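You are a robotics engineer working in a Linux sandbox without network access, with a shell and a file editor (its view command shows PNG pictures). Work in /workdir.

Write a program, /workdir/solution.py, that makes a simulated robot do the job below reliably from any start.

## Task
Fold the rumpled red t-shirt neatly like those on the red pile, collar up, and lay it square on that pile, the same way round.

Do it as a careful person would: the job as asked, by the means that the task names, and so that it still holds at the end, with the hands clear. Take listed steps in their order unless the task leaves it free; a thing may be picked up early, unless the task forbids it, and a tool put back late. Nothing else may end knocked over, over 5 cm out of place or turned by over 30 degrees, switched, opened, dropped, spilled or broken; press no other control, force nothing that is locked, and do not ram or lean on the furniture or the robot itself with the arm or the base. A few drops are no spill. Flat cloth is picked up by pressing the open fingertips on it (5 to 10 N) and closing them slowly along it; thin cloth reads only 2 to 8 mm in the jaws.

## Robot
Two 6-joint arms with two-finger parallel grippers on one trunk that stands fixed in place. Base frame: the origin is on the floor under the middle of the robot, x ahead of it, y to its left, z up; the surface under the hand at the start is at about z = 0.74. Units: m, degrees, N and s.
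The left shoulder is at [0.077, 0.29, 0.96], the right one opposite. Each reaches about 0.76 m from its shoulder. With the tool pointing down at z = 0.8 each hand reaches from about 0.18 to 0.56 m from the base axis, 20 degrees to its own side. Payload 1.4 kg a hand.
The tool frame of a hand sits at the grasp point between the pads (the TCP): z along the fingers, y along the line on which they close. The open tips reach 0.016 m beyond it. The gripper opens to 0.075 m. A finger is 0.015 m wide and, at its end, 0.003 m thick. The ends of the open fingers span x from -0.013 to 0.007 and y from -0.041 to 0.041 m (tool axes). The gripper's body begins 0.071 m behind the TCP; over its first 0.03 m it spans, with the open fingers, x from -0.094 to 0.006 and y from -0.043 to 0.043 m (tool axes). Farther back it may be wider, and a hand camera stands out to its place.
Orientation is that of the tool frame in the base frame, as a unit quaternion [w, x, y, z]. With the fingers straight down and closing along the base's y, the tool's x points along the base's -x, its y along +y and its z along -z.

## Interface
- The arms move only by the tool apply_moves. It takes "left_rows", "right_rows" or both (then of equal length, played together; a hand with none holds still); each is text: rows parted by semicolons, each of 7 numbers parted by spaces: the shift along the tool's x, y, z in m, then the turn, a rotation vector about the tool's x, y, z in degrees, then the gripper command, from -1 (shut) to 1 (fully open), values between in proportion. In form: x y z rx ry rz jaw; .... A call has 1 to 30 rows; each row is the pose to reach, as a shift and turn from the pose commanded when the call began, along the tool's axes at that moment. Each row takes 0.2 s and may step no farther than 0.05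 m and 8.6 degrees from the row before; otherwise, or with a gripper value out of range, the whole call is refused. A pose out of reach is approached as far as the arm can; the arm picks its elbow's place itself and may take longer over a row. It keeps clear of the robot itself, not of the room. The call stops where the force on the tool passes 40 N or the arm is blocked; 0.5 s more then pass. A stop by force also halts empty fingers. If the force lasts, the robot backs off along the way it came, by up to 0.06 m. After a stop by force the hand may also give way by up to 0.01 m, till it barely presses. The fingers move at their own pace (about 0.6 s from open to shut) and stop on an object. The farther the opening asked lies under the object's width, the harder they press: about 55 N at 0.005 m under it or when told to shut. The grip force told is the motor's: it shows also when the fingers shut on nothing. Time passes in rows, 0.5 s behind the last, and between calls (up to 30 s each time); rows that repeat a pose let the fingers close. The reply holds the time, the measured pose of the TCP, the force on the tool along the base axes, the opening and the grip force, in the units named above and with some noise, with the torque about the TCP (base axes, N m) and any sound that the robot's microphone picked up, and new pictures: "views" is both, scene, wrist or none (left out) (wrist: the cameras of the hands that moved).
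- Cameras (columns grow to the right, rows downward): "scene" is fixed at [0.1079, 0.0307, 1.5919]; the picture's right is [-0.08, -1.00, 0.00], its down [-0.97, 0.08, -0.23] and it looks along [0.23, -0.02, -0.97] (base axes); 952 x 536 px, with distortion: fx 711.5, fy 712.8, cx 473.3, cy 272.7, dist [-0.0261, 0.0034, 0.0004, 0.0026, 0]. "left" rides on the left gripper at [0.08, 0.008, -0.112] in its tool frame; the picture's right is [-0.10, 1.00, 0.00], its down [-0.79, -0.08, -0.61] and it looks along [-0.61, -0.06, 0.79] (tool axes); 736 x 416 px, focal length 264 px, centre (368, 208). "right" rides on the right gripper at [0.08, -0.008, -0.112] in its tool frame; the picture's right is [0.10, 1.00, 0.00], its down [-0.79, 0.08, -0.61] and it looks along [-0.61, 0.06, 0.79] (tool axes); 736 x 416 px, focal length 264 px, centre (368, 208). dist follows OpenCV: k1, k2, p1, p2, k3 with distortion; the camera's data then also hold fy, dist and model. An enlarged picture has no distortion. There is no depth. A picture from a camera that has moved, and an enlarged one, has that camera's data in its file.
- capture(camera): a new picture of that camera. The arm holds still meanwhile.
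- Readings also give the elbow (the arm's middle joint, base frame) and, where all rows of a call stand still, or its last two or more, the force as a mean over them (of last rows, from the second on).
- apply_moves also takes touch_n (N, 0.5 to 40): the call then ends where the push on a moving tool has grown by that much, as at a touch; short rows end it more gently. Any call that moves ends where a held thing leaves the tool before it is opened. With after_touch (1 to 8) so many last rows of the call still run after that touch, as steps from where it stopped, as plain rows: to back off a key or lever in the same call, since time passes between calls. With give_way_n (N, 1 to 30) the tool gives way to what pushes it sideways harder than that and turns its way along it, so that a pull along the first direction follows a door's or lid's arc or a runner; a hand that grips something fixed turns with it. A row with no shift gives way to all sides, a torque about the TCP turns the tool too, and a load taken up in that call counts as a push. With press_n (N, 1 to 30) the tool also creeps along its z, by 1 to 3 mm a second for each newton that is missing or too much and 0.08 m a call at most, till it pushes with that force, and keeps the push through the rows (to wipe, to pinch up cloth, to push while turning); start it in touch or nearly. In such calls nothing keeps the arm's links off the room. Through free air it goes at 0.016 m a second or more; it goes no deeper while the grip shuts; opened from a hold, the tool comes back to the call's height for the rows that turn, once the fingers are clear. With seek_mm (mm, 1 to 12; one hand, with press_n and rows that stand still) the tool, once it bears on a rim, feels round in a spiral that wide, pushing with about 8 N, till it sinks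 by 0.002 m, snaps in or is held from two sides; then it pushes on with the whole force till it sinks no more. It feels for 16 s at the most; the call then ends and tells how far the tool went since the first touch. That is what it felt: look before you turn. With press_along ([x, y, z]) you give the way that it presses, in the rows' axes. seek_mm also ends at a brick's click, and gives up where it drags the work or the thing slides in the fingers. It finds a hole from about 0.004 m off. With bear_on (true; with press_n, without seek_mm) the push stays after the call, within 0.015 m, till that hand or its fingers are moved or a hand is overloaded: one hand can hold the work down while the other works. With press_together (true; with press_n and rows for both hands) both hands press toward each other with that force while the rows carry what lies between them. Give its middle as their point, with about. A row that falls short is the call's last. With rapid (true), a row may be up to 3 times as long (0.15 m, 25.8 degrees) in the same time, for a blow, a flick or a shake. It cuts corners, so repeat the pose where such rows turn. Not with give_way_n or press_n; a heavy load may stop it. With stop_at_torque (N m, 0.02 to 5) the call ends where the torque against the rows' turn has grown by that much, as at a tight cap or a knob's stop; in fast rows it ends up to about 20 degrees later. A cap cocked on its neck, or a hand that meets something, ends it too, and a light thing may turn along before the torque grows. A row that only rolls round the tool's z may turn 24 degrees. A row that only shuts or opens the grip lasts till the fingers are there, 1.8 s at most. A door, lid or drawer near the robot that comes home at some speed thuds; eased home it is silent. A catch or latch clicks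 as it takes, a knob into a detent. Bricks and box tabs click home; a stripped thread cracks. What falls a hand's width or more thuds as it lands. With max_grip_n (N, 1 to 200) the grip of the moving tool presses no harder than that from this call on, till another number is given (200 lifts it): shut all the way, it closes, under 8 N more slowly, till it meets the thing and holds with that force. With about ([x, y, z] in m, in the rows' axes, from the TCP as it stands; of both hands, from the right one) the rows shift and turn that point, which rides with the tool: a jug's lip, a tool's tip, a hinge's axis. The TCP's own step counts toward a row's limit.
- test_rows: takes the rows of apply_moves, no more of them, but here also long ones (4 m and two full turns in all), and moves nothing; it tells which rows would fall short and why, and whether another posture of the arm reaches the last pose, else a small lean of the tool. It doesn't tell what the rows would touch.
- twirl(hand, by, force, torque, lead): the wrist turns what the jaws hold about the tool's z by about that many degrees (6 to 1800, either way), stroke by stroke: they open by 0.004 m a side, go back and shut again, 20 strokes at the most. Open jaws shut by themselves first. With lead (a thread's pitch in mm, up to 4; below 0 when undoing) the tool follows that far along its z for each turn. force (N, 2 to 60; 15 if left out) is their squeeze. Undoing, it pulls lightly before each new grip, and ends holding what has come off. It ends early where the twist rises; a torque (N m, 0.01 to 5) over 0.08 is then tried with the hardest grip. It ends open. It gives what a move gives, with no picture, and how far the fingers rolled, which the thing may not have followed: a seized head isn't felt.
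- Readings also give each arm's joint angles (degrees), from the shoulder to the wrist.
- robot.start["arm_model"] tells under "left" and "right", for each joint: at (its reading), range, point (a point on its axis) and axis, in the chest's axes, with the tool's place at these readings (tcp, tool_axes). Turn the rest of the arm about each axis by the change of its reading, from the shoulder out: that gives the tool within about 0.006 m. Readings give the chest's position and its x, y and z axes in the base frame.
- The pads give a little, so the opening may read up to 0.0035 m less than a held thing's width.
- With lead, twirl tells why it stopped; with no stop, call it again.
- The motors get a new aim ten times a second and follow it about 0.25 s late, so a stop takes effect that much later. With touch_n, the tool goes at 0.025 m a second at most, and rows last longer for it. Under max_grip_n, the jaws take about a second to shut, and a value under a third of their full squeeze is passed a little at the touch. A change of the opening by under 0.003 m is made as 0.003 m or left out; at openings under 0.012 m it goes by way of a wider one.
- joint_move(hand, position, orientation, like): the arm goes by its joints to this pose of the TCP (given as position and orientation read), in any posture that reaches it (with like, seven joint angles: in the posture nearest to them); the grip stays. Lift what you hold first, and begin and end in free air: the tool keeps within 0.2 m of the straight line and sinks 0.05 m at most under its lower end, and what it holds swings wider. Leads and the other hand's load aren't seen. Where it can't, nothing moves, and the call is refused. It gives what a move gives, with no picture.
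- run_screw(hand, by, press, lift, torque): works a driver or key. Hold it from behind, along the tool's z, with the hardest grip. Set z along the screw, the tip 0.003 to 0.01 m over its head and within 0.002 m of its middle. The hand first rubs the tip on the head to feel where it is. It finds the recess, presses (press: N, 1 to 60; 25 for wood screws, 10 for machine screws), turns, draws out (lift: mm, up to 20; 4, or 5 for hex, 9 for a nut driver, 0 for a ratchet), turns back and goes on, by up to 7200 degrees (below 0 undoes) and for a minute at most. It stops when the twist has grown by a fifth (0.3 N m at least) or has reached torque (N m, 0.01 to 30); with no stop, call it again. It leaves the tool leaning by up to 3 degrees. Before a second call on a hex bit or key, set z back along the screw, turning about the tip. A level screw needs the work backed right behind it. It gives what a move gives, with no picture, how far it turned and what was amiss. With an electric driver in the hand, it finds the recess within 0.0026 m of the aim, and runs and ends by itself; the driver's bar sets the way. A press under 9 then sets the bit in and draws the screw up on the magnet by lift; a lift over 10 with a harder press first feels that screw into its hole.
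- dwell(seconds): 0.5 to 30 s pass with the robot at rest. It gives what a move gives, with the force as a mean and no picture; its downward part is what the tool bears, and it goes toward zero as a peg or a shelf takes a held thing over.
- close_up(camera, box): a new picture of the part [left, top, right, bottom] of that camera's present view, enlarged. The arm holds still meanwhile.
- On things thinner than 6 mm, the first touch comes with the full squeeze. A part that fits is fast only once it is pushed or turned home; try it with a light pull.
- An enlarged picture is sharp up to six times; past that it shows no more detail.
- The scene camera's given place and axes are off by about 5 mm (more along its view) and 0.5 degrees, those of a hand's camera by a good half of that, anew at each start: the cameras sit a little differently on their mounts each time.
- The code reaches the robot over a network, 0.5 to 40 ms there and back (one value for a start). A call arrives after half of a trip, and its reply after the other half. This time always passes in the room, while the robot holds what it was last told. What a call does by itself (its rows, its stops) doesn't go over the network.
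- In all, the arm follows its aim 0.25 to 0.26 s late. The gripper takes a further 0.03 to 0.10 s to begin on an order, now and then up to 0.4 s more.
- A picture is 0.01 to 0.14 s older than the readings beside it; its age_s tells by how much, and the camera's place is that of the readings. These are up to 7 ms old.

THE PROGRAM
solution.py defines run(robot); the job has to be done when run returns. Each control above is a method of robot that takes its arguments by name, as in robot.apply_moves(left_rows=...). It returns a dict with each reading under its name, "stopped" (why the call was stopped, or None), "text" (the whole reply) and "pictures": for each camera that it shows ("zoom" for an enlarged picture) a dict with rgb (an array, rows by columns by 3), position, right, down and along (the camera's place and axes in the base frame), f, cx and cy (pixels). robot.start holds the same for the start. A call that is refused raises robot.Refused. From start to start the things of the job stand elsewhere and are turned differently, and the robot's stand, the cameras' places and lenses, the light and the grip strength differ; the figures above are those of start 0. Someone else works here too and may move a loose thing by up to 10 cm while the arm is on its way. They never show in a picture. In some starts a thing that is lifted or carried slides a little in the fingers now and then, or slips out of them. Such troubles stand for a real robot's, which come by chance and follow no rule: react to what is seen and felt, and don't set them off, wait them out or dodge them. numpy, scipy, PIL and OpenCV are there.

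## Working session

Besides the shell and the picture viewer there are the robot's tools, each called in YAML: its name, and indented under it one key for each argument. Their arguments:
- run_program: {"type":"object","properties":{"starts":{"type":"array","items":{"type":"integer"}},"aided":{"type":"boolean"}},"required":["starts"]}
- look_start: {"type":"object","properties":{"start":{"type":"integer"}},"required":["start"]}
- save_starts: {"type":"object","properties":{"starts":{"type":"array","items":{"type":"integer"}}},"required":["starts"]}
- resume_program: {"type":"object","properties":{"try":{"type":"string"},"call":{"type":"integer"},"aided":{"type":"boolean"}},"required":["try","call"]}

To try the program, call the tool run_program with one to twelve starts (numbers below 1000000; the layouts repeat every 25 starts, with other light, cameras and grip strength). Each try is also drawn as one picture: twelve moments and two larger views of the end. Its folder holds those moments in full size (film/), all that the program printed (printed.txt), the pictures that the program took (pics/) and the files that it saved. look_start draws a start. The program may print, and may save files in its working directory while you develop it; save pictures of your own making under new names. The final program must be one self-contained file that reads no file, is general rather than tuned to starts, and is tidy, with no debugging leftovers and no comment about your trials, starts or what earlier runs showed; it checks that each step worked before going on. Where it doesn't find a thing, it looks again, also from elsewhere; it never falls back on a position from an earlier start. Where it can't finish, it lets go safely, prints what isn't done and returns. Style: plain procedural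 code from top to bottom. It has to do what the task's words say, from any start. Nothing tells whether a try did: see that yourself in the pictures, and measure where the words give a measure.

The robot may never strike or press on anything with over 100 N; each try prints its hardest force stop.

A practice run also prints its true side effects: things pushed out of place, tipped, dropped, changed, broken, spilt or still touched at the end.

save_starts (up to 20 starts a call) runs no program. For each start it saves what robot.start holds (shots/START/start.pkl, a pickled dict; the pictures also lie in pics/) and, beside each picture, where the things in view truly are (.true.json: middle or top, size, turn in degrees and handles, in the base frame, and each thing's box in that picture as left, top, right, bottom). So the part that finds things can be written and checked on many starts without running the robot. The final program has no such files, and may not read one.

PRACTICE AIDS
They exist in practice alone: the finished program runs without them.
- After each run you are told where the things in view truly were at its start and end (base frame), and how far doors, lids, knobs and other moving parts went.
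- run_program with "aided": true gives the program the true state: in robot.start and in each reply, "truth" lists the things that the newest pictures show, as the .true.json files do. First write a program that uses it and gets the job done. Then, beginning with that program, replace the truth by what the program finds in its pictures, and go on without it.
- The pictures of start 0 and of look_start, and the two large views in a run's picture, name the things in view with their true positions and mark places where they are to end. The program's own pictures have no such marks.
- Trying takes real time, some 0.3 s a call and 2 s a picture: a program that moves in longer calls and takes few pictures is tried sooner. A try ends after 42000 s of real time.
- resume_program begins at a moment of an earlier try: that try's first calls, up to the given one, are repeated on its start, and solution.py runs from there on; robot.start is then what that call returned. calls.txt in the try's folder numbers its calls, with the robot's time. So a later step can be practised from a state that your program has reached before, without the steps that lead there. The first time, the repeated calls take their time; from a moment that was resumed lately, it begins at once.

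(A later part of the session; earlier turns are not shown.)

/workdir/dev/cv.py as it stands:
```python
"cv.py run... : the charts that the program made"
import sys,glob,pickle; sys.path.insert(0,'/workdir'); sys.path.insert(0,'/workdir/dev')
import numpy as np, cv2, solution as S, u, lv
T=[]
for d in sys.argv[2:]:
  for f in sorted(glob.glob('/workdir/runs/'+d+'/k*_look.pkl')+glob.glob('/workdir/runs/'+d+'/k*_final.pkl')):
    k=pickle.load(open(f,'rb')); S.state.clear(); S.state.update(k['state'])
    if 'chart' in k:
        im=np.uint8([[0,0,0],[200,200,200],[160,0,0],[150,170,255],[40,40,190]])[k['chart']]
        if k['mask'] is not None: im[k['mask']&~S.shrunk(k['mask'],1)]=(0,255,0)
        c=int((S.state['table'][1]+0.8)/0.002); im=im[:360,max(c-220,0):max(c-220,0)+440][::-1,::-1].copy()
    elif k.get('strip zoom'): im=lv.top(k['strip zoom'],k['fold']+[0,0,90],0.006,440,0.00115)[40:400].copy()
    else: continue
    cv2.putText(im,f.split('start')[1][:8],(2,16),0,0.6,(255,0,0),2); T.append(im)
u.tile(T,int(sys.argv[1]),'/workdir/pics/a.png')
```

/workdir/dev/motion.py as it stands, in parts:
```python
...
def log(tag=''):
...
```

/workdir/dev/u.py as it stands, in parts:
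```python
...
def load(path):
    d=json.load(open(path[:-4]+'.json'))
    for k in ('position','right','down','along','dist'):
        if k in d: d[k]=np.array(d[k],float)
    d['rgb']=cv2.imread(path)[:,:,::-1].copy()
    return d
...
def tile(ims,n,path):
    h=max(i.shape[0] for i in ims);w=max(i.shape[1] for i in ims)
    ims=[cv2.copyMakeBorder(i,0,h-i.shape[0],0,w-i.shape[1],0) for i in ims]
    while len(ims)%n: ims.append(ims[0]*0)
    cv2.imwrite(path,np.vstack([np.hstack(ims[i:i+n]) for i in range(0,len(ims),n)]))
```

View /workdir/pics/b.png

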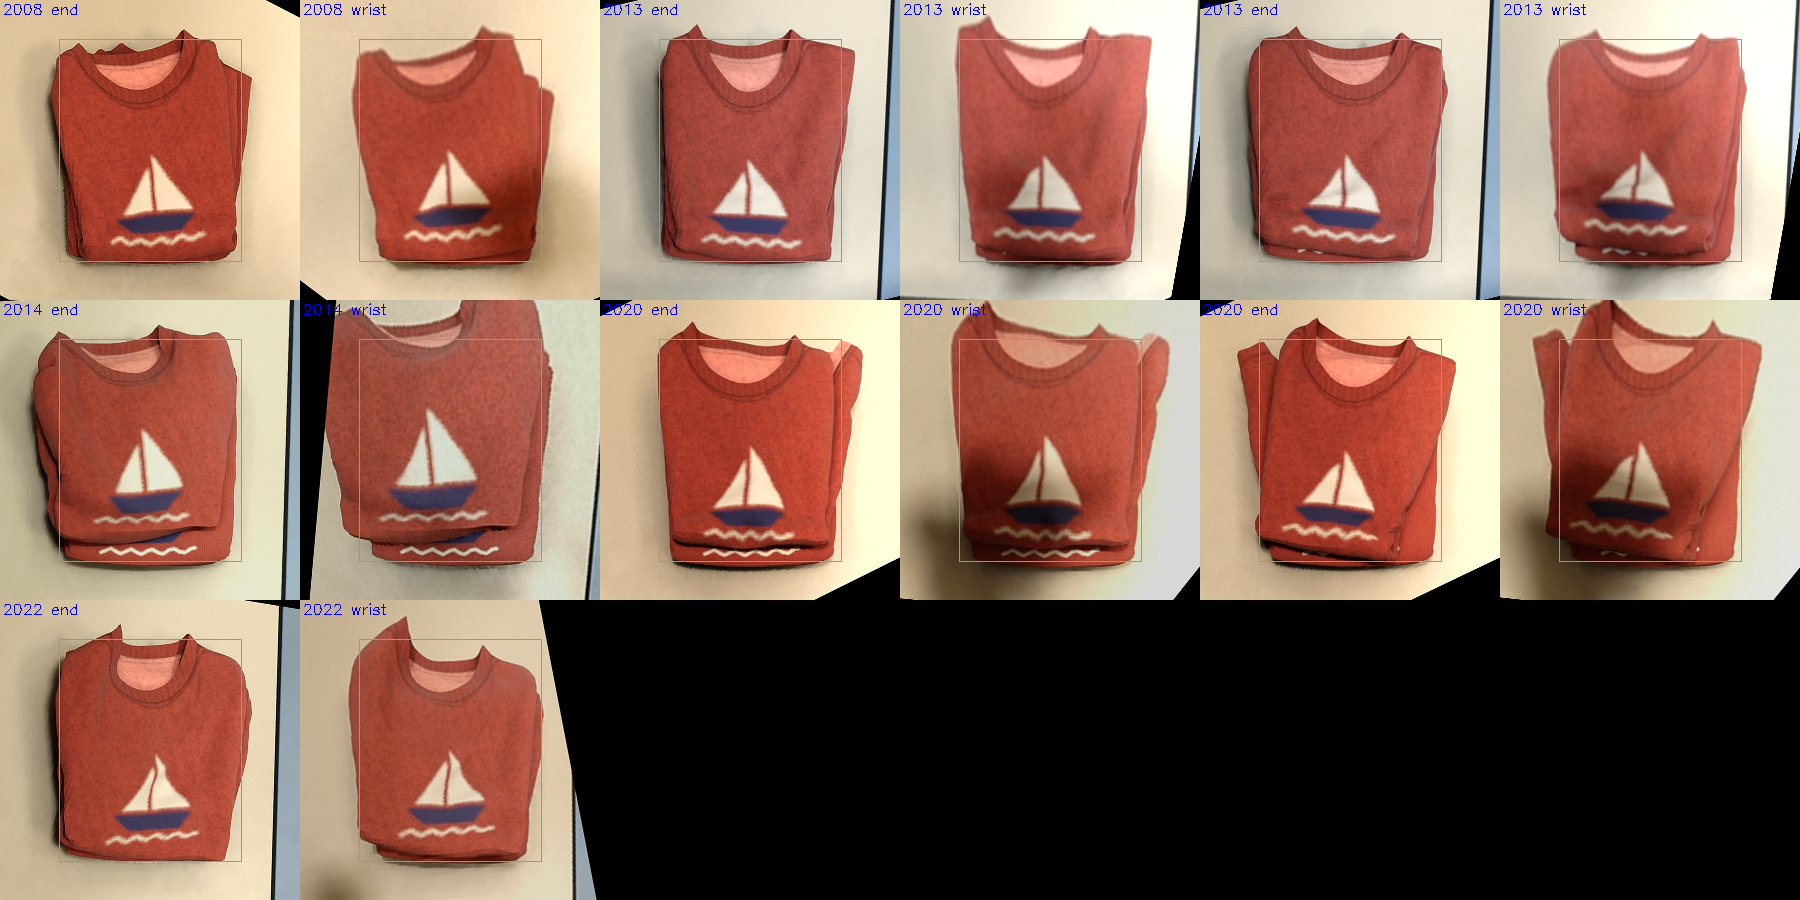

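View /workdir/pics/a.png

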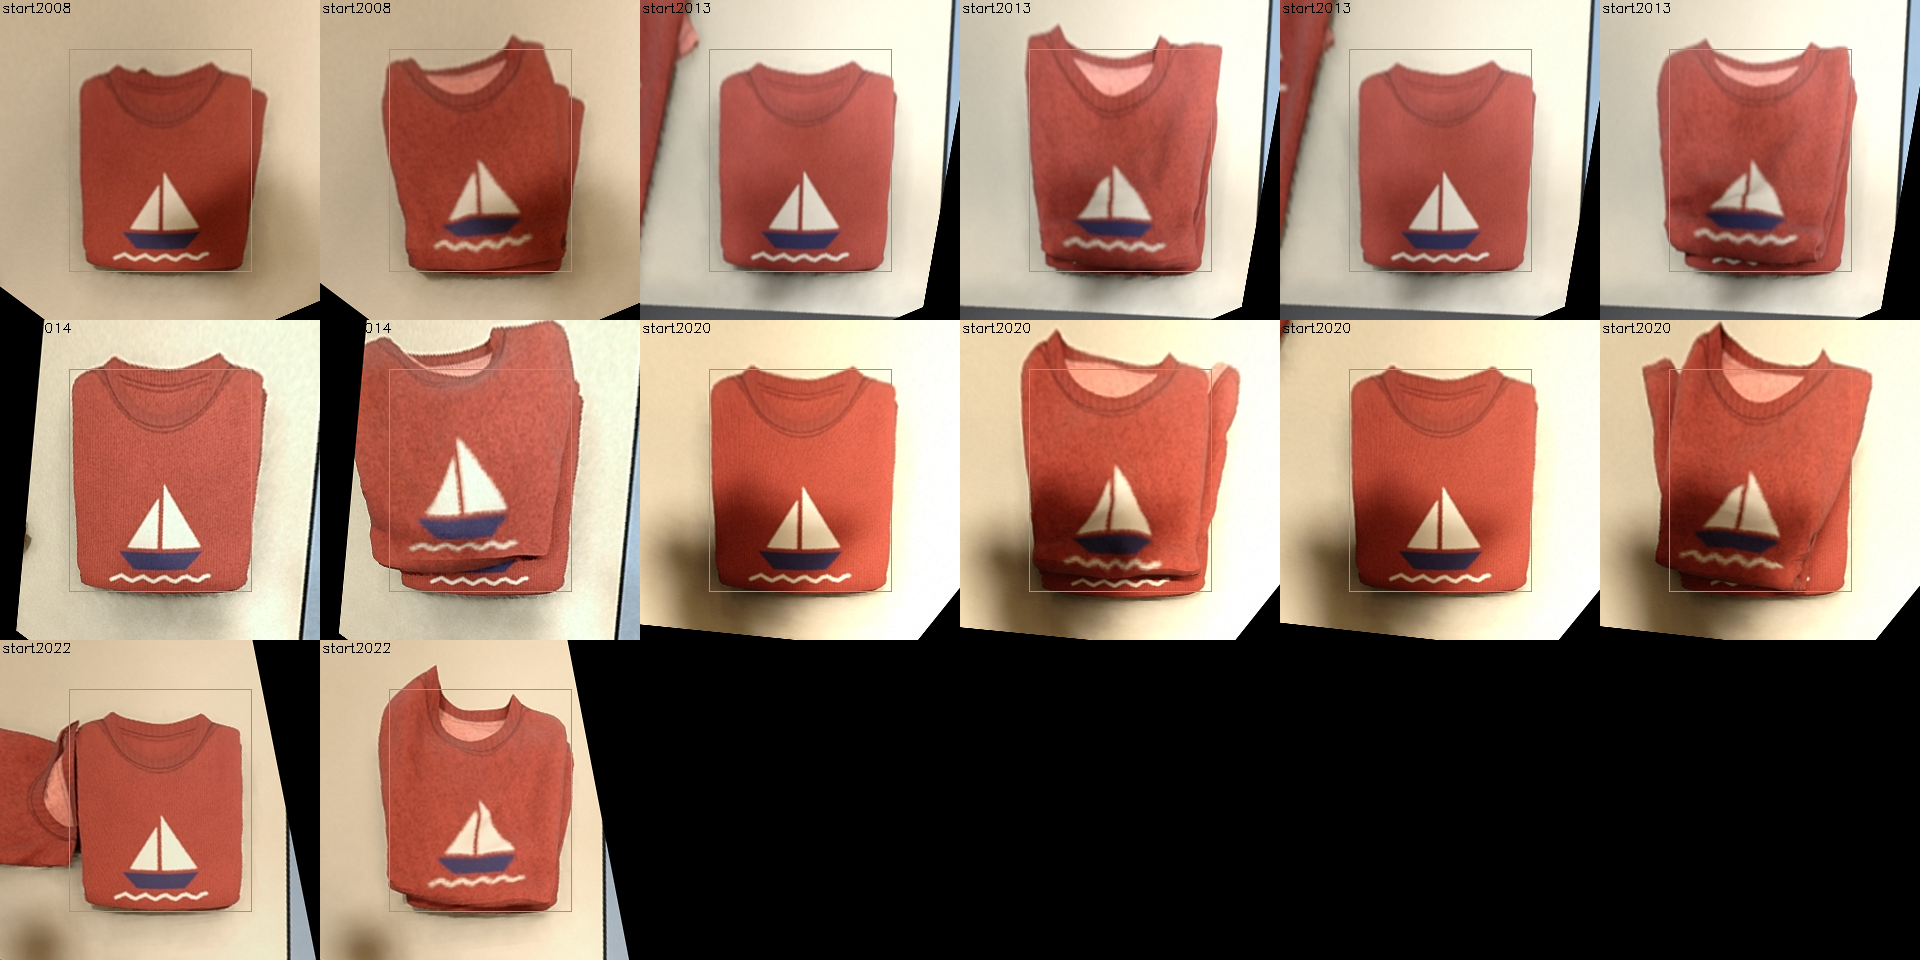

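```bash
cd /workdir && python3 dev/cv.py 7 049_start2014 049_start2019; python3 -c "
import cv2; im=cv2.imread('/workdir/pics/a.png'); cv2.imwrite('/workdir/pics/b.png',cv2.resize(im,None,fx=.62,fy=.62,interpolation=cv2.INTER_AREA))"; python3 dev/cv.py 7 049_start2022 049_start2013;python3 -c "
import cv2; im=cv2.imread('/workdir/pics/a.png'); cv2.imwrite('/workdir/pics/a.png',cv2.resize(im,None,fx=.62,fy=.62,interpolation=cv2.INTER_AREA))"
```

```text
(no output)
```

View /workdir/pics/b.png

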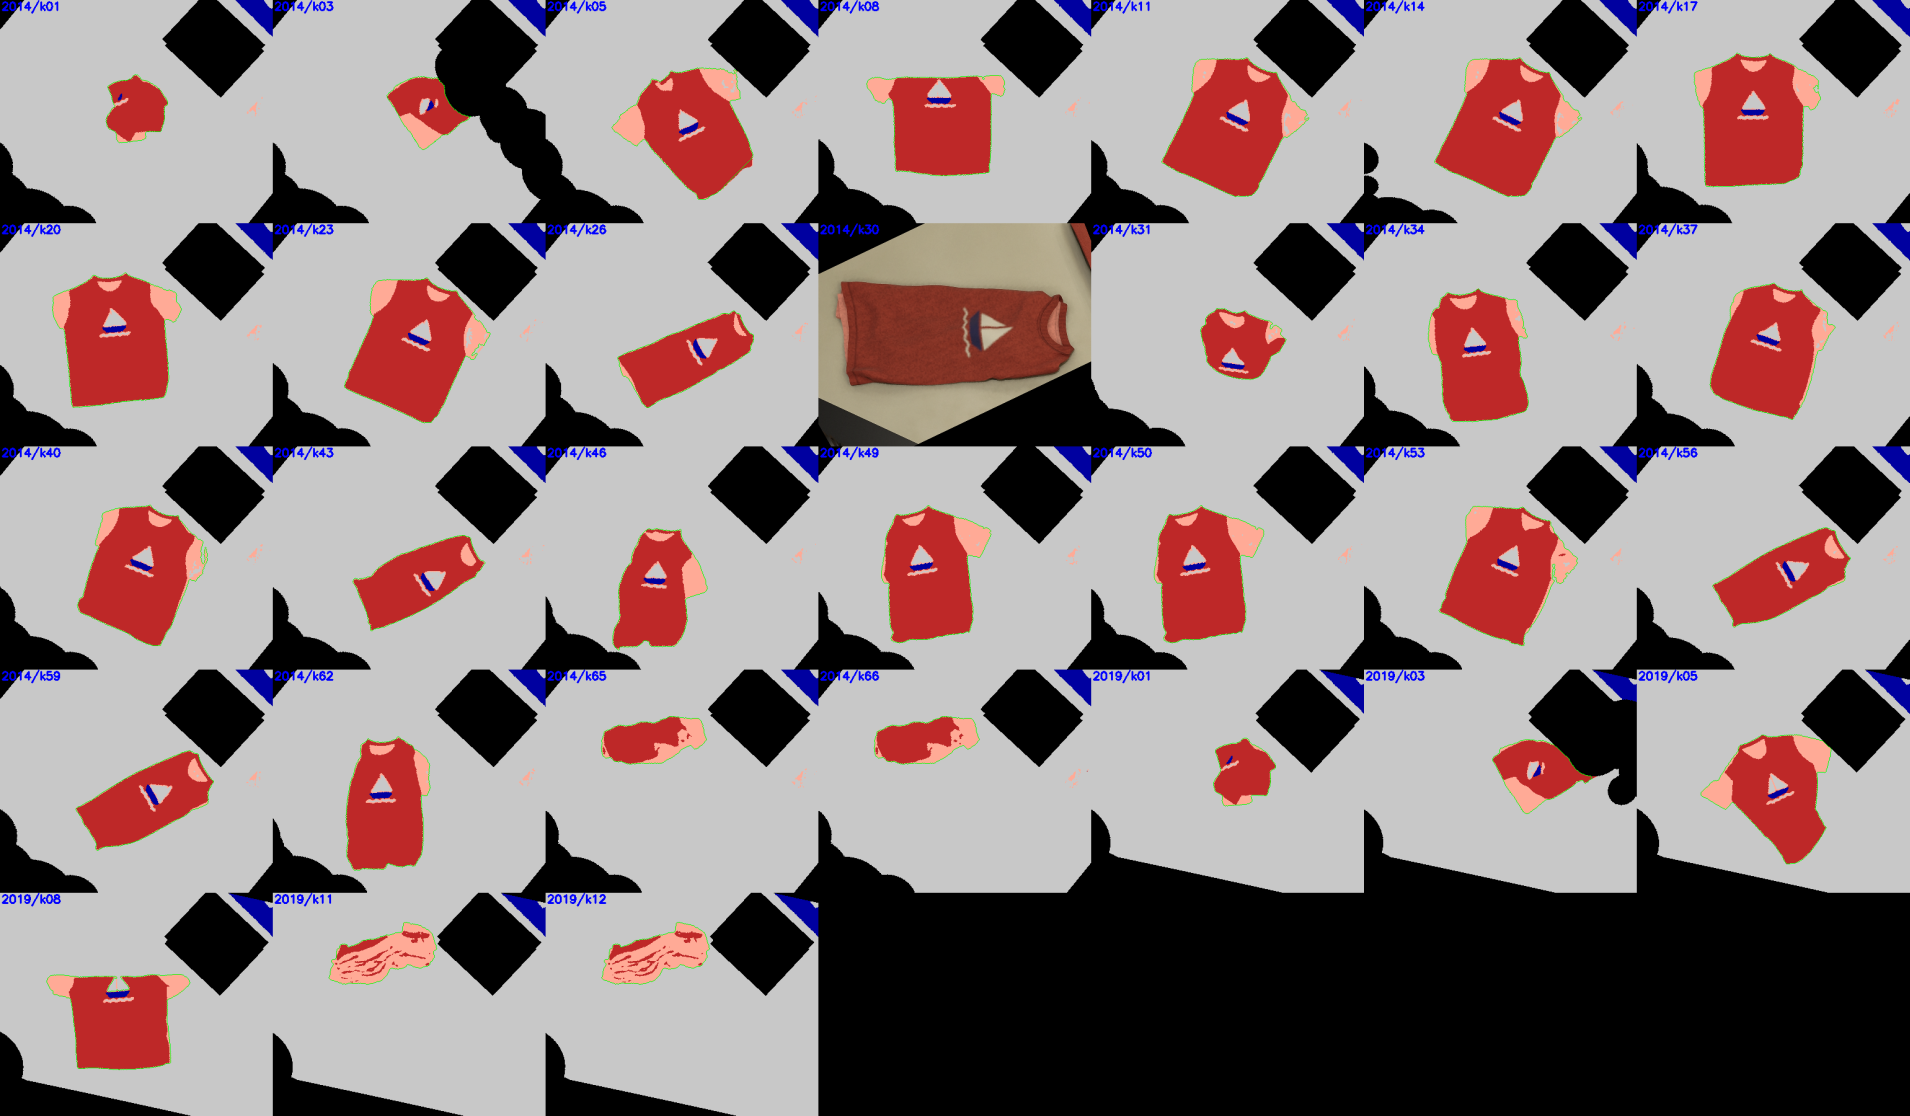

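View /workdir/pics/a.png

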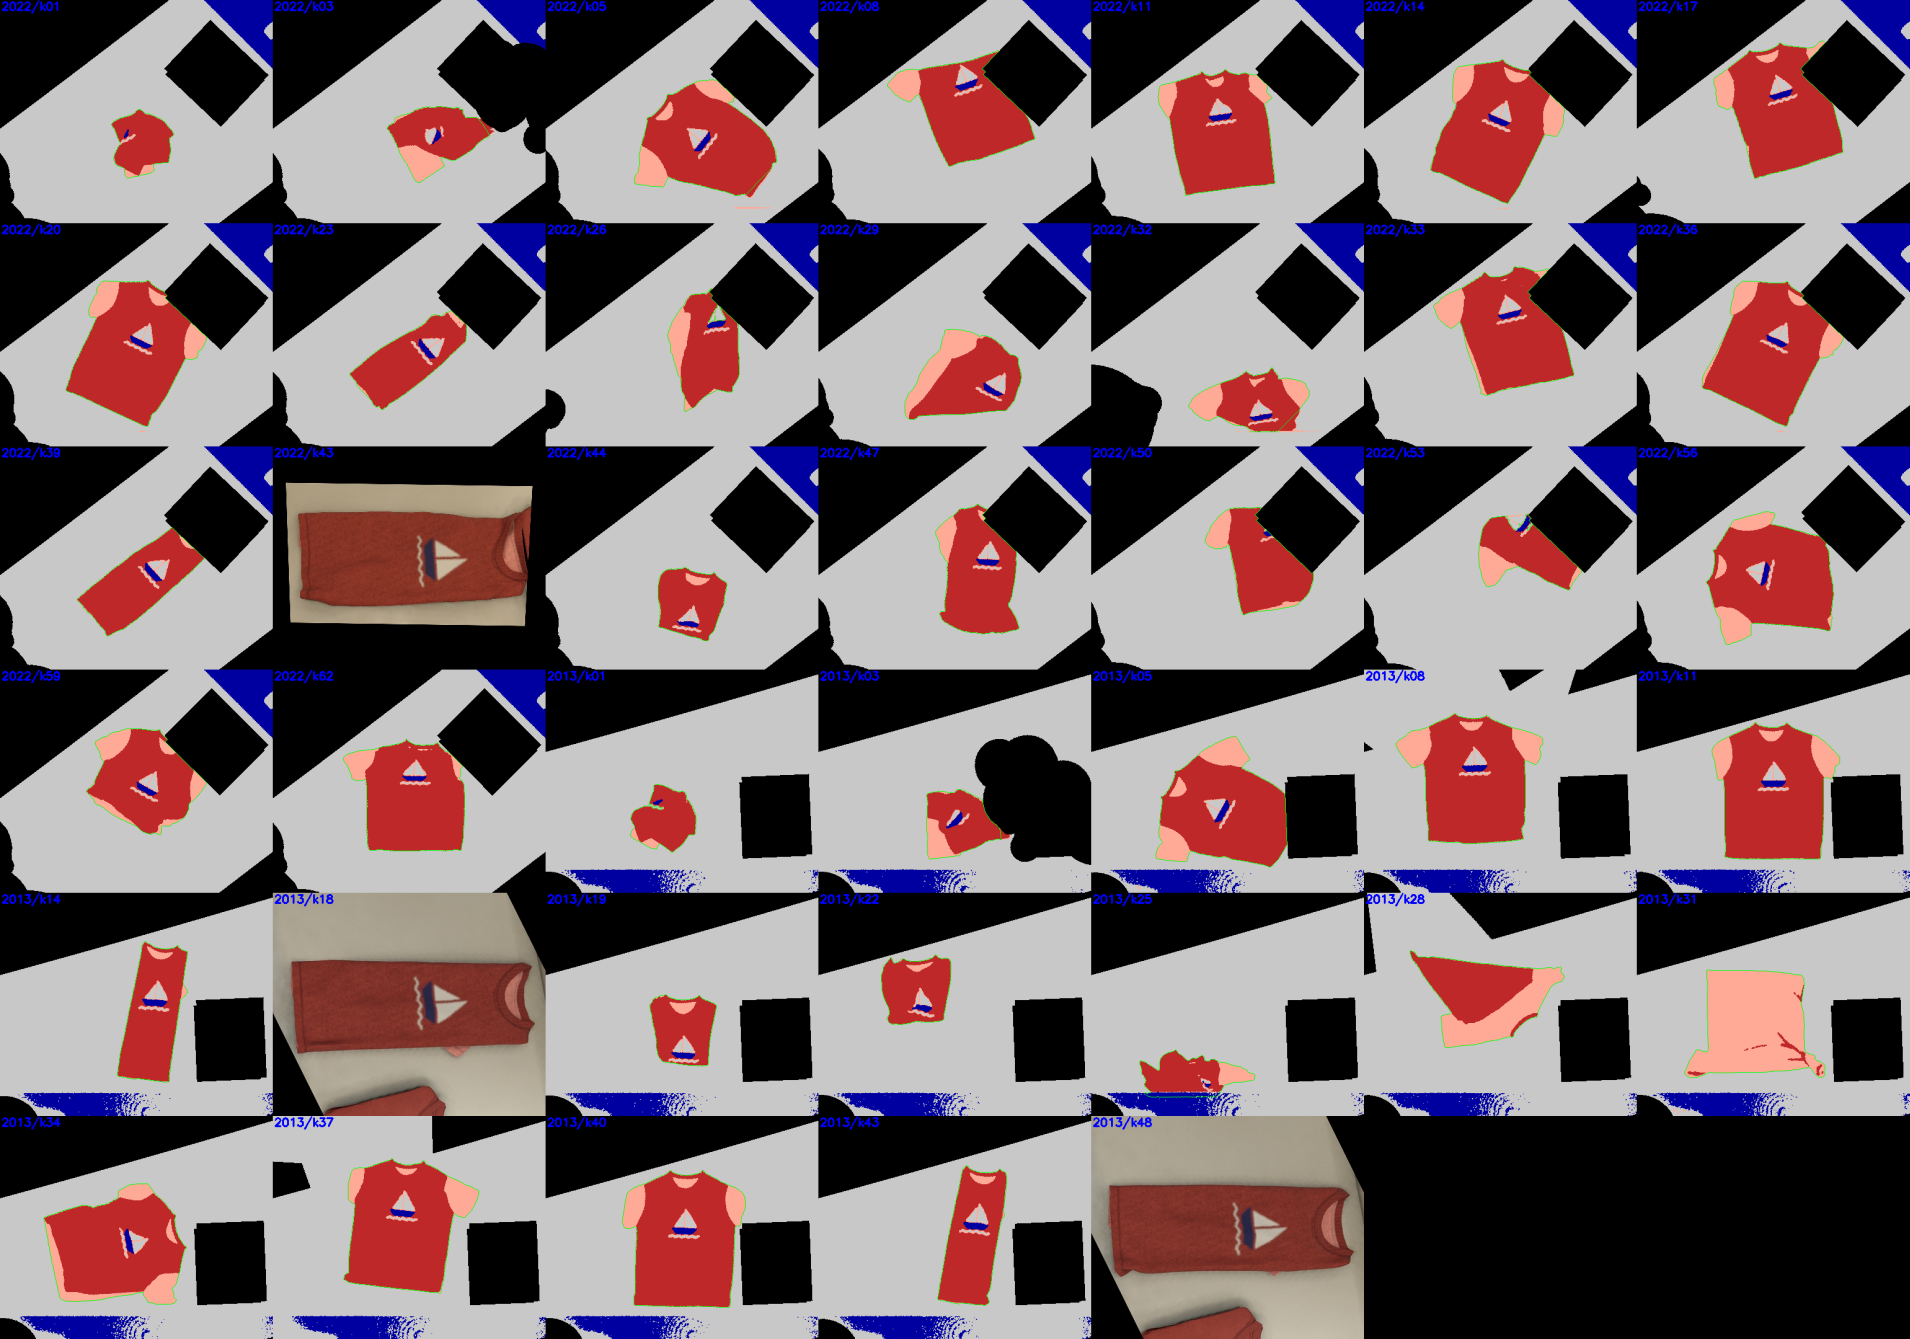

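```bash
cd /workdir && show(){ awk -F'[][|]' -v a=$2 -v b=$3 '$2>=a && $2<=b' runs/$1/log.txt; }; w(){ echo "== $1 $2"; show $1 $2 $3 | grep -E '\|[lr] ' | sed -E 's/\[[^]]*\] e=/e=/g' | dev/f 200 | head -${4:-7}; }; w 049_start2020 2404 2500; w 049_start2020 2647 2750; w 049_start2020 6788 6950; w 049_start2013 2371 2500; w 049_start2014 3889 4050; w 049_start2022 6026 6200;  grep -h register runs/049_*/log.txt | awk '{print $NF}' | sort -n | uniq -c | head -30 | tr '\n' ' '; grep register runs/049_start2014/log.txt | dev/f 120 | head -30
```

```text
== 049_start2020 2404
[2410|185.2] |l [.509 .086 .802] e=[1 -1 2] F=[-.7 1.0 2.6] w=.034 |r [.524 -.132 .8] e=[-1 1 .] F=[.4 .7 2.4] w=.0337 
[2413|186.0] |l [.51 .049 .791] e=[1 . 1] F=[-11.2 5.5 .5] w=.034 |r [.523 -.109 .789] e=[. -1 -1] F=[-11.3 -4.4 .0] w=.0337 
[2430|187.3] |l [.509 .05 .747] e=[1 . 5] F=[4.7 -1.8 5.4] w=.034 |r [.522 -.107 .746] e=[-. . 4] F=[4.4 2.1 7.8] w=.0337 
[2453|188.4] |l [.51 .044 .748] e=[3 -5 5] F=[7.6 -5.4 4.1] w=.004 |r [.522 -.104 .747] e=[2 3 4] F=[4.9 2.2 7.3] w=.0026 
[2469|189.2] |l [.509 .045 .764] e=[-. -4 -1] F=[-5.3 2.3 -.6] w=.004 |r [.522 -.105 .763] e=[-1 2 -2] F=[-3.8 -1.0 -1.2] w=.0026 
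== 049_start2020 2647
[2654|206.3] |l [.645 .111 .802] e=[-. -. 2] F=[5.3 -.9 .7] w=.0337 |r [.648 -.11 .8] e=[. -1 .] F=[-.4 -.1 1.2] w=.0337 
[2659|207.6] |l [.641 .081 .791] e=[. 1 1] F=[-4.4 2.6 1.7] w=.0337 |r [.642 -.083 .789] e=[-. -1 -1] F=[-9.1 -4.2 .4] w=.0337 
[2675|208.9] |l [.647 .077 .752] e=[6 -3 10] F=[-.9 1.6 5.8] w=.0337 |r [.654 -.076 .756] e=[11 6 14] F=[-1.8 -.5 8.7] w=.0337 
[2701|210.0] |l [.65 .075 .754] e=[11 -5 11] F=[7.1 -3.6 2.1] w=.004 |r [.656 -.073 .758] e=[16 9 15] F=[5.3 3.4 4.8] w=.0026 
[2722|210.7] |l [.641 .077 .765] e=[1 -4 .] F=[-4.5 .9 -.8] w=.0036 |r [.644 -.078 .765] e=[2 4 .] F=[6.5 4.2 -1.9] w=.0026 
== 049_start2020 6788
[6795|516.7] |l [.507 .091 .803] e=[1 . 3] F=[1.4 -.3 2.3] w=.0343 |r [.474 -.149 .802] e=[-1 2 2] F=[1.2 .7 1.1] w=.0347 
[6799|517.8] |l [.507 .083 .791] e=[1 1 1] F=[11.5 -5.2 -2.6] w=.0343 |r [.471 -.153 .79] e=[-2 1 -.] F=[4.0 2.3 .0] w=.0347 
[6818|519.1] |l [.507 .083 .746] e=[1 1 4] F=[2.0 -.7 1.1] w=.0343 |r [.472 -.153 .744] e=[-1 -. 2] F=[-4.9 -1.0 3.4] w=.0347 
[6833|519.8] |l [.507 .083 .744] e=[1 1 4] F=[2.1 .0 4.3] w=.0343 |r [.472 -.153 .743] e=[-1 . 3] F=[-2.7 -.8 4.2] w=.0347 
[6847|520.5] |r [.472 -.153 .742] e=[-1 . 4] F=[-4.2 -1.2 5.9] w=.0347 
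[6864|521.3] |l [.506 .083 .744] e=[1 1 6] F=[1.8 -1.0 5.6] w=.034 
[6892|522.4] |l [.505 .081 .743] e=[2 -1 4] F=[-9.7 3.5 5.0] w=.0036 |r [.47 -.15 .743] e=[-1 3 4] F=[4.1 .9 5.2] w=.0073 
== 049_start2013 2371
[2378|163.8] |l [.457 .195 .803] e=[-1 . 3] F=[.8 -.3 1.4] w=.0344 |r [.439 -.027 .803] e=[-. -2 3] F=[7.4 5.2 -.1] w=.034 
[2381|164.6] |l [.455 .171 .793] e=[-1 2 3] F=[-5.5 .8 1.0] w=.0344 |r [.438 -.002 .792] e=[-1 -2 2] F=[6.7 4.1 -.6] w=.034 
[2397|165.9] |l [.455 .17 .745] e=[-1 1 3] F=[1.5 -1.6 3.6] w=.0344 |r [.438 -. .745] e=[-. -. 3] F=[1.3 .8 6.1] w=.034 
[2413|166.7] |l [.455 .169 .744] e=[-1 -. 4] F=[-1.7 .6 5.3] w=.0344 
[2430|167.4] |r [.438 -. .745] e=[-1 -. 5] F=[.0 .1 6.9] w=.034 
[2460|168.5] |l [.453 .164 .744] e=[-1 -5 3] F=[4.9 -1.7 3.5] w=.0032 |r [.438 .005 .745] e=[1 5 4] F=[6.2 3.4 5.0] w=.0035 
[2477|169.2] |l [.455 .166 .765] e=[-1 -3 .] F=[-1.0 -.7 -.8] w=.0031 |r [.439 .004 .765] e=[. 4 .] F=[9.7 6.7 -2.0] w=.0035 
== 049_start2014 3889
[3900|284.3] |l [.497 .339 .804] e=[-2 . 4] F=[-1.6 -.4 3.1] w=.0344 |r [.455 .125 .8] e=[-2 2 -.] F=[2.1 1.9 1.0] w=.0341 
[3920|285.6] |l [.493 .33 .792] e=[-2 2 2] F=[6.6 -.3 -.4] w=.0344 |r [.456 .133 .789] e=[-1 . -1] F=[-7.7 -9.7 .4] w=.0341 
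[3949|287.0] |l [.494 .33 .746] e=[-1 2 4] F=[-1.6 .9 3.0] w=.0344 |r [.464 .141 .755] e=[7 8 13] F=[-4.6 -5.4 13.2] w=.0338 
[3969|287.7] |l [.494 .329 .745] e=[-1 1 5] F=[2.1 .3 3.3] w=.0344 
[4003|288.9] |l [.492 .329 .744] e=[-. 1 3] F=[-.3 -.4 1.1] w=.0034 |r [.466 .148 .757] e=[12 15 14] F=[1.5 4.5 11.1] w=.0059 
[4032|290.1] |l [.493 .329 .767] e=[-1 1 2] F=[.3 .1 -2.3] w=.0034 |r [.457 .134 .764] e=[. 2 -1] F=[-2.4 -2.8 -.6] w=.0025 
== 049_start2022 6026
[6035|438.9] |l [.412 .351 .8] e=[. 2 -.] F=[-6.6 .1 .0] w=.0337 |r [.377 .132 .8] e=[-2 . .] F=[5.4 6.6 -.5] w=.0343 
[6040|440.2] |l [.408 .327 .79] e=[-1 3 .] F=[3.1 -.2 .2] w=.0337 |r [.377 .146 .788] e=[-. -1 -2] F=[-3.7 -7.9 .8] w=.0343 
[6061|441.6] |l [.408 .327 .745] e=[-. 3 3] F=[-3.2 -1.1 6.0] w=.0337 |r [.377 .148 .744] e=[-. . 2] F=[-3.0 -5.1 5.3] w=.0343 
[6078|442.3] |l [.408 .327 .744] e=[-1 3 4] F=[-1.8 .1 10.3] w=.0337 |r [.379 .148 .743] e=[1 1 3] F=[-3.0 -5.0 5.9] w=.0343 
[6110|443.4] |l [.406 .324 .744] e=[-1 -. 3] F=[4.1 -.1 8.5] w=.0037 |r [.38 .151 .743] e=[5 4 2] F=[.1 -.4 3.9] w=.0041 
[6130|444.1] |l [.407 .322 .764] e=[-1 -2 -1] F=[2.9 .3 -3.8] w=.0037 |r [.378 .147 .763] e=[1 . -2] F=[-.3 -.1 -3.0] w=.0041 
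[6200|447.6] |l [.263 .312 1.168] e=[2 -6 -2] F=[-.7 .4 -3.2] w=.0037 |r [.239 .141 1.166] e=[1 1 -2] F=[-1.0 -2.3 -7.8] w=.0041 
      1 0       1 0.16       1 0.21       1 0.25       2 0.27       1 0.28       1 0.29       1 0.32       1 0.33       1 0.36       1 0.39       1 0.41       1 0.42       1 0.43       1 0.45       1 0.46       1 0.47       1 0.5       1 0.51       4 0.53       2 0.55       1 0.56       4 0.58       1 0.59       1 0.61       1 0.62       3 0.63       2 0.64       2 0.65       2 0.66 [22|7.8] register right offset [-.009 .035 .003] [-1.9 .5 -2.3] fit .87
[237|17.0] register left offset [-.011 .003 -.] [.9 -.1 -.7] fit .97
[635|42.9] register left offset [-.009 -.003 -.001] [-.8 -1.9 -1.2] fit .86
[637|42.9] register right offset [-.011 .008 .001] [-1 -.8 .4] fit .58
[966|68.1] register left offset [-.009 -.006 -.001] [-1.6 -1 -1.1] fit .99
[967|68.1] register right offset [-.014 .01 .] [-3 1.3 -1] fit .36
[1528|106.5] register left offset [-.011 -.006 -.] [-. -.2 -1] fit .45
[1529|106.5] register right offset [-.036 -.007 .001] [1.3 -7.6 -.6] fit .16
[1551|114.8] register left offset [-.009 -.01 -.002] [-1.3 .5 -.1] fit .92
[1552|114.8] register right offset [-.003 .002 .002] [-3 1.4 1] fit .63
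[1923|139.9] register left offset [-.006 -.007 -.001] [-.8 -.5 -.3] fit .95
[1924|139.9] register right offset [-.006 .002 .004] [-2.2 -2.8 1.6] fit .76
[2223|163.5] register left offset [-.008 -.006 -.001] [-.8 -2 -.9] fit .94
[2225|163.5] register right offset [-.011 .01 .001] [-5.9 1.9 -3.5] fit .64
[2545|192.0] register left offset [-.011 .005 -.001] [-.1 -1.8 -.8] fit .99
[2546|192.0] register right offset [-.01 .002 -.] [. . .] fit 0
[2809|221.6] register left offset [-.01 -.002 .] [-.3 -.9 -1.2] fit .89
[2810|221.6] register right offset [-.003 .01 .004] [-2.2 2.4 -.5] fit .55
[3902|284.3] register left offset [-.01 -.004 -.001] [2.9 -1.4 -.7] fit .85
[3904|284.3] register right offset [-.002 .011 .003] [-2.7 . .8] fit .63
[4225|310.2] register left offset [-.002 .004 .001] [.6 1.1 -2.3] fit .27
[4226|310.2] register right offset [-.012 .014 .001] [-5.4 1.9 -3.2] fit .88
[4563|341.3] register left offset [-.009 .008 .001] [.2 .3 -1.1] fit .66
[4564|341.3] register right offset [-.017 .018 .] [-2.1 1.1 -2.9] fit .74
[5006|377.7] register left offset [-.011 .009 -.] [2.1 -1.4 -.1] fit .83
[5006|377.7] register right offset [-.013 .014 .001] [-1.2 -.9 .3] fit .8
[5351|405.2] register left offset [-.013 .008 .001] [1.7 -1 -2] fit .55
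[5352|405.2] register right offset [-.021 .014 .003] [-5.1 -1.7 -1.1] fit .61
[5764|433.2] register left offset [-.021 .001 .] [3 -.1 -2.9] fit .73
[5765|433.2] register right offset [-.014 .019 .002] [-1.4 -.2 .5] fit .9
```

```bash
cd /workdir && cat > /tmp/av.py <<'E'
import sys,glob,pickle,re; sys.path.insert(0,'/workdir'); sys.path.insert(0,'/workdir/dev')
import numpy as np, cv2, solution as S, u
T=[]
col=np.array([[0,0,0],[200,200,200],[255,0,0],[160,160,255],[0,0,200]],np.uint8)
for d in sorted(glob.glob('/workdir/runs/049_*')):
    fits=[float(l.split()[-1]) for l in open(d+'/log.txt') if '] register' in l]
    for f,fit in zip(sorted(glob.glob(d+'/k*_aim.pkl')),fits):
        if fit<0.5:
            k=pickle.load(open(f,'rb')); p=k['picture']
            im=np.vstack([p['rgb'][...,::-1],col[p['kinds']]]); im=cv2.resize(im,None,fx=.42,fy=.42,interpolation=cv2.INTER_AREA)
            cv2.putText(im,f.split('start')[1][:8]+f" {k['hand']} {fit}",(2,14),0,0.5,(255,0,0),1); T.append(im)
u.tile(T,6,'/workdir/pics/a.png')
E
python3 /tmp/av.py
```

```text
(no output)
```

View /workdir/pics/a.png

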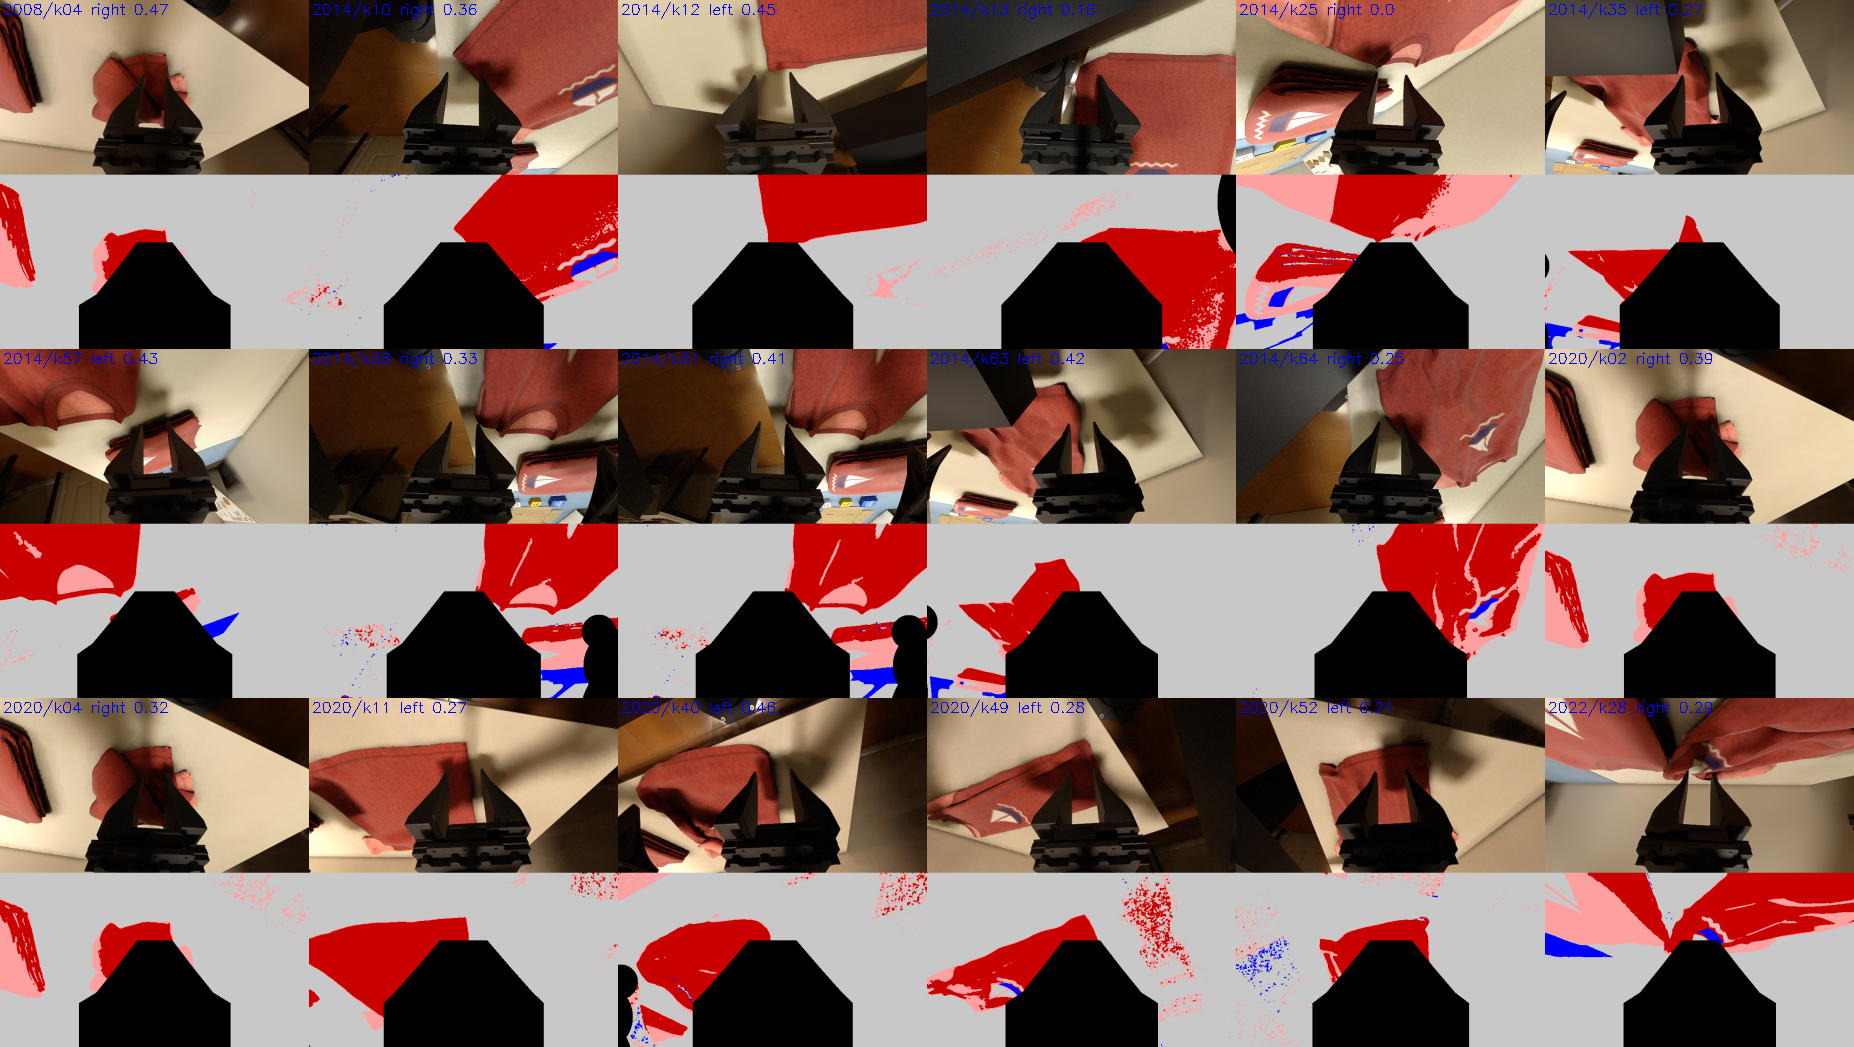

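```bash
cd /workdir && cat dev/edge.py | head -30; python3 dev/edge.py '049_*' | dev/f 220; grep -h '] pile ' runs/049_*/log.txt | grep table| dev/f 150; ls runs/049_start2014/pics | grep scene.png | head -12; python3 - <<'E'
import cv2,glob,sys
sys.path.insert(0,'dev'); import u
fs=sorted(glob.glob('runs/049_start2014/pics/*scene.png'))
T=[cv2.resize(cv2.imread(fs[i])[0:420,60:560],None,fx=1.2,fy=1.2) for i in (5,9,10,15,16,21)]
u.tile(T,3,'pics/a.png')
E
```

```text
import re,glob,sys,numpy as np
sys.path.insert(0,'/workdir'); import solution as S
num=lambda s:[float(x) for x in re.findall(r'-?\d+\.?\d*(?:e-?\+?\d+)?',s)]
for d in sorted(glob.glob('/workdir/runs/'+sys.argv[1])):
    L=open(d+'/log.txt').read().split('\n')
    ii=[i for i,l in enumerate(L) if '] flat?' in l]
    for i0 in ii:
        j=[k for k in range(i0,len(L)) if 'strip?' in L[k]]
        if not j: continue
        j=j[0]; seg=L[i0:j]
        if not any('SIDES' in l for l in seg) or any(k in l for l in seg for k in ('] HEM','SHAKE','CUFFS')): continue
        reg={}; rows={'l':[],'r':[]}
        for l in seg:
            m=re.search(r'register (\w+) offset (.*)',l)
            if m: reg[m.group(1)[0]]=np.array(num(m.group(2)))
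            for m in re.finditer(r'\|([lr]) (\[.*?w=[\d.]+)',l):
                h=m.group(1); v=num(m.group(2))
                if h in reg and v[12]<0.009: rows[h].append(v)
        if not rows['l'] or not rows['r']: continue
        cands=[num(l.split('SIDES')[1]) for l in seg if 'SIDES' in l]
        fr0=np.array(cands[0][:3]); n0=num(seg[0].split('flat?')[1])[1]
        f0=num(L[i0-1].split('strip?')[1]); h0=S.into(fr0,np.array(f0[3:5]))[1]
        w=num(re.search(r'widths (\[.*?\])',L[j]).group(1)); nk=num(re.search(r'neck (\[.*?\])',L[j]).group(1)); f=num(L[j].split('strip?')[1]); fr=np.array(f[:3]); hull=S.into(fr,np.array(f[3:5]))[1]
        out={}
        for h in 'lr':
            R=[v for v in rows[h] if v[12]>0.001]
            top=max(range(len(R)),key=lambda k:R[k][2]); first=[k for k in range(top) if R[k][2]<0.758][-1]
            p=S.into(fr0,np.array(R[first][:2])-reg[h][:2]); e=S.into(fr,np.array(R[-1][:2])-reg[h][:2])
            out[h]=(p,e,R[first],R[-1])
        up=max(out,key=lambda h:out[h][0][0]); lo='l' if up=='r' else 'r'; side=np.sign(out[up][0][1])
 2008 l 1 | pin 70 jaw 2.6 askew -15 lean -11> -8 z 13 beyond 21 other 138 | pin 72 jaw 3.4 askew -1 lean -2> 1 z 14 beyond 13 other 147 | held neck 79 hull 79 (flat hull -0 neck -3)
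 2013 r -1 | pin 70 jaw 3.2 askew -15 lean -9> -7 z 15 beyond 29 other 136 | pin 75 jaw 2.9 askew -1 lean 3> 2 z 16 beyond 6 other 163 | held neck 102 hull 84 (flat hull 3 neck 12)
 2013 r -1 | pin 70 jaw 3.5 askew -15 lean -10> -7 z 15 beyond 30 other 133 | pin 75 jaw 2.7 askew 0 lean 2>-10 z 17 beyond 11 other 153 | held neck 88 hull 81 (flat hull 6 neck 10)
[9|3.3] pile [.431 -.502 2.502] table [.488 -.218 1.002] [-.062 -.283]
[9|3.2] pile [.337 -.192 2.419] table [.406 .104 -.581] [-.066 -.297]
[9|3.2] pile [.663 .029 47.147] table [.498 .283 45.647] [-.066 -.295]
[10|3.4] pile [.646 .03 46.856] table [.474 .282 46.356] [-.063 -.299]
[8|2.8] pile [.434 -.396 1.261] table [.501 -.1 -.739] [-.063 -.296]
[11|3.4] pile [.569 .037 46.791] table [.4 .292 45.791] [-.065 -.299]
000_scene.png
002_scene.png
003_scene.png
013_scene.png
030_scene.png
049_scene.png
078_scene.png
084_scene.png
102_scene.png
118_scene.png
134_scene.png
148_scene.pngTraceback (most recent call last):
  File "/workdir/dev/edge.py", line 27, in <module>
    top=max(range(len(R)),key=lambda k:R[k][2]); first=[k for k in range(top) if R[k][2]<0.758][-1]
                                                       ~~~~~~~~~~~~~~~~~~~~~~~~~~~~~~~~~~~~~~~~^^^^
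IndexError: list index out of range
```

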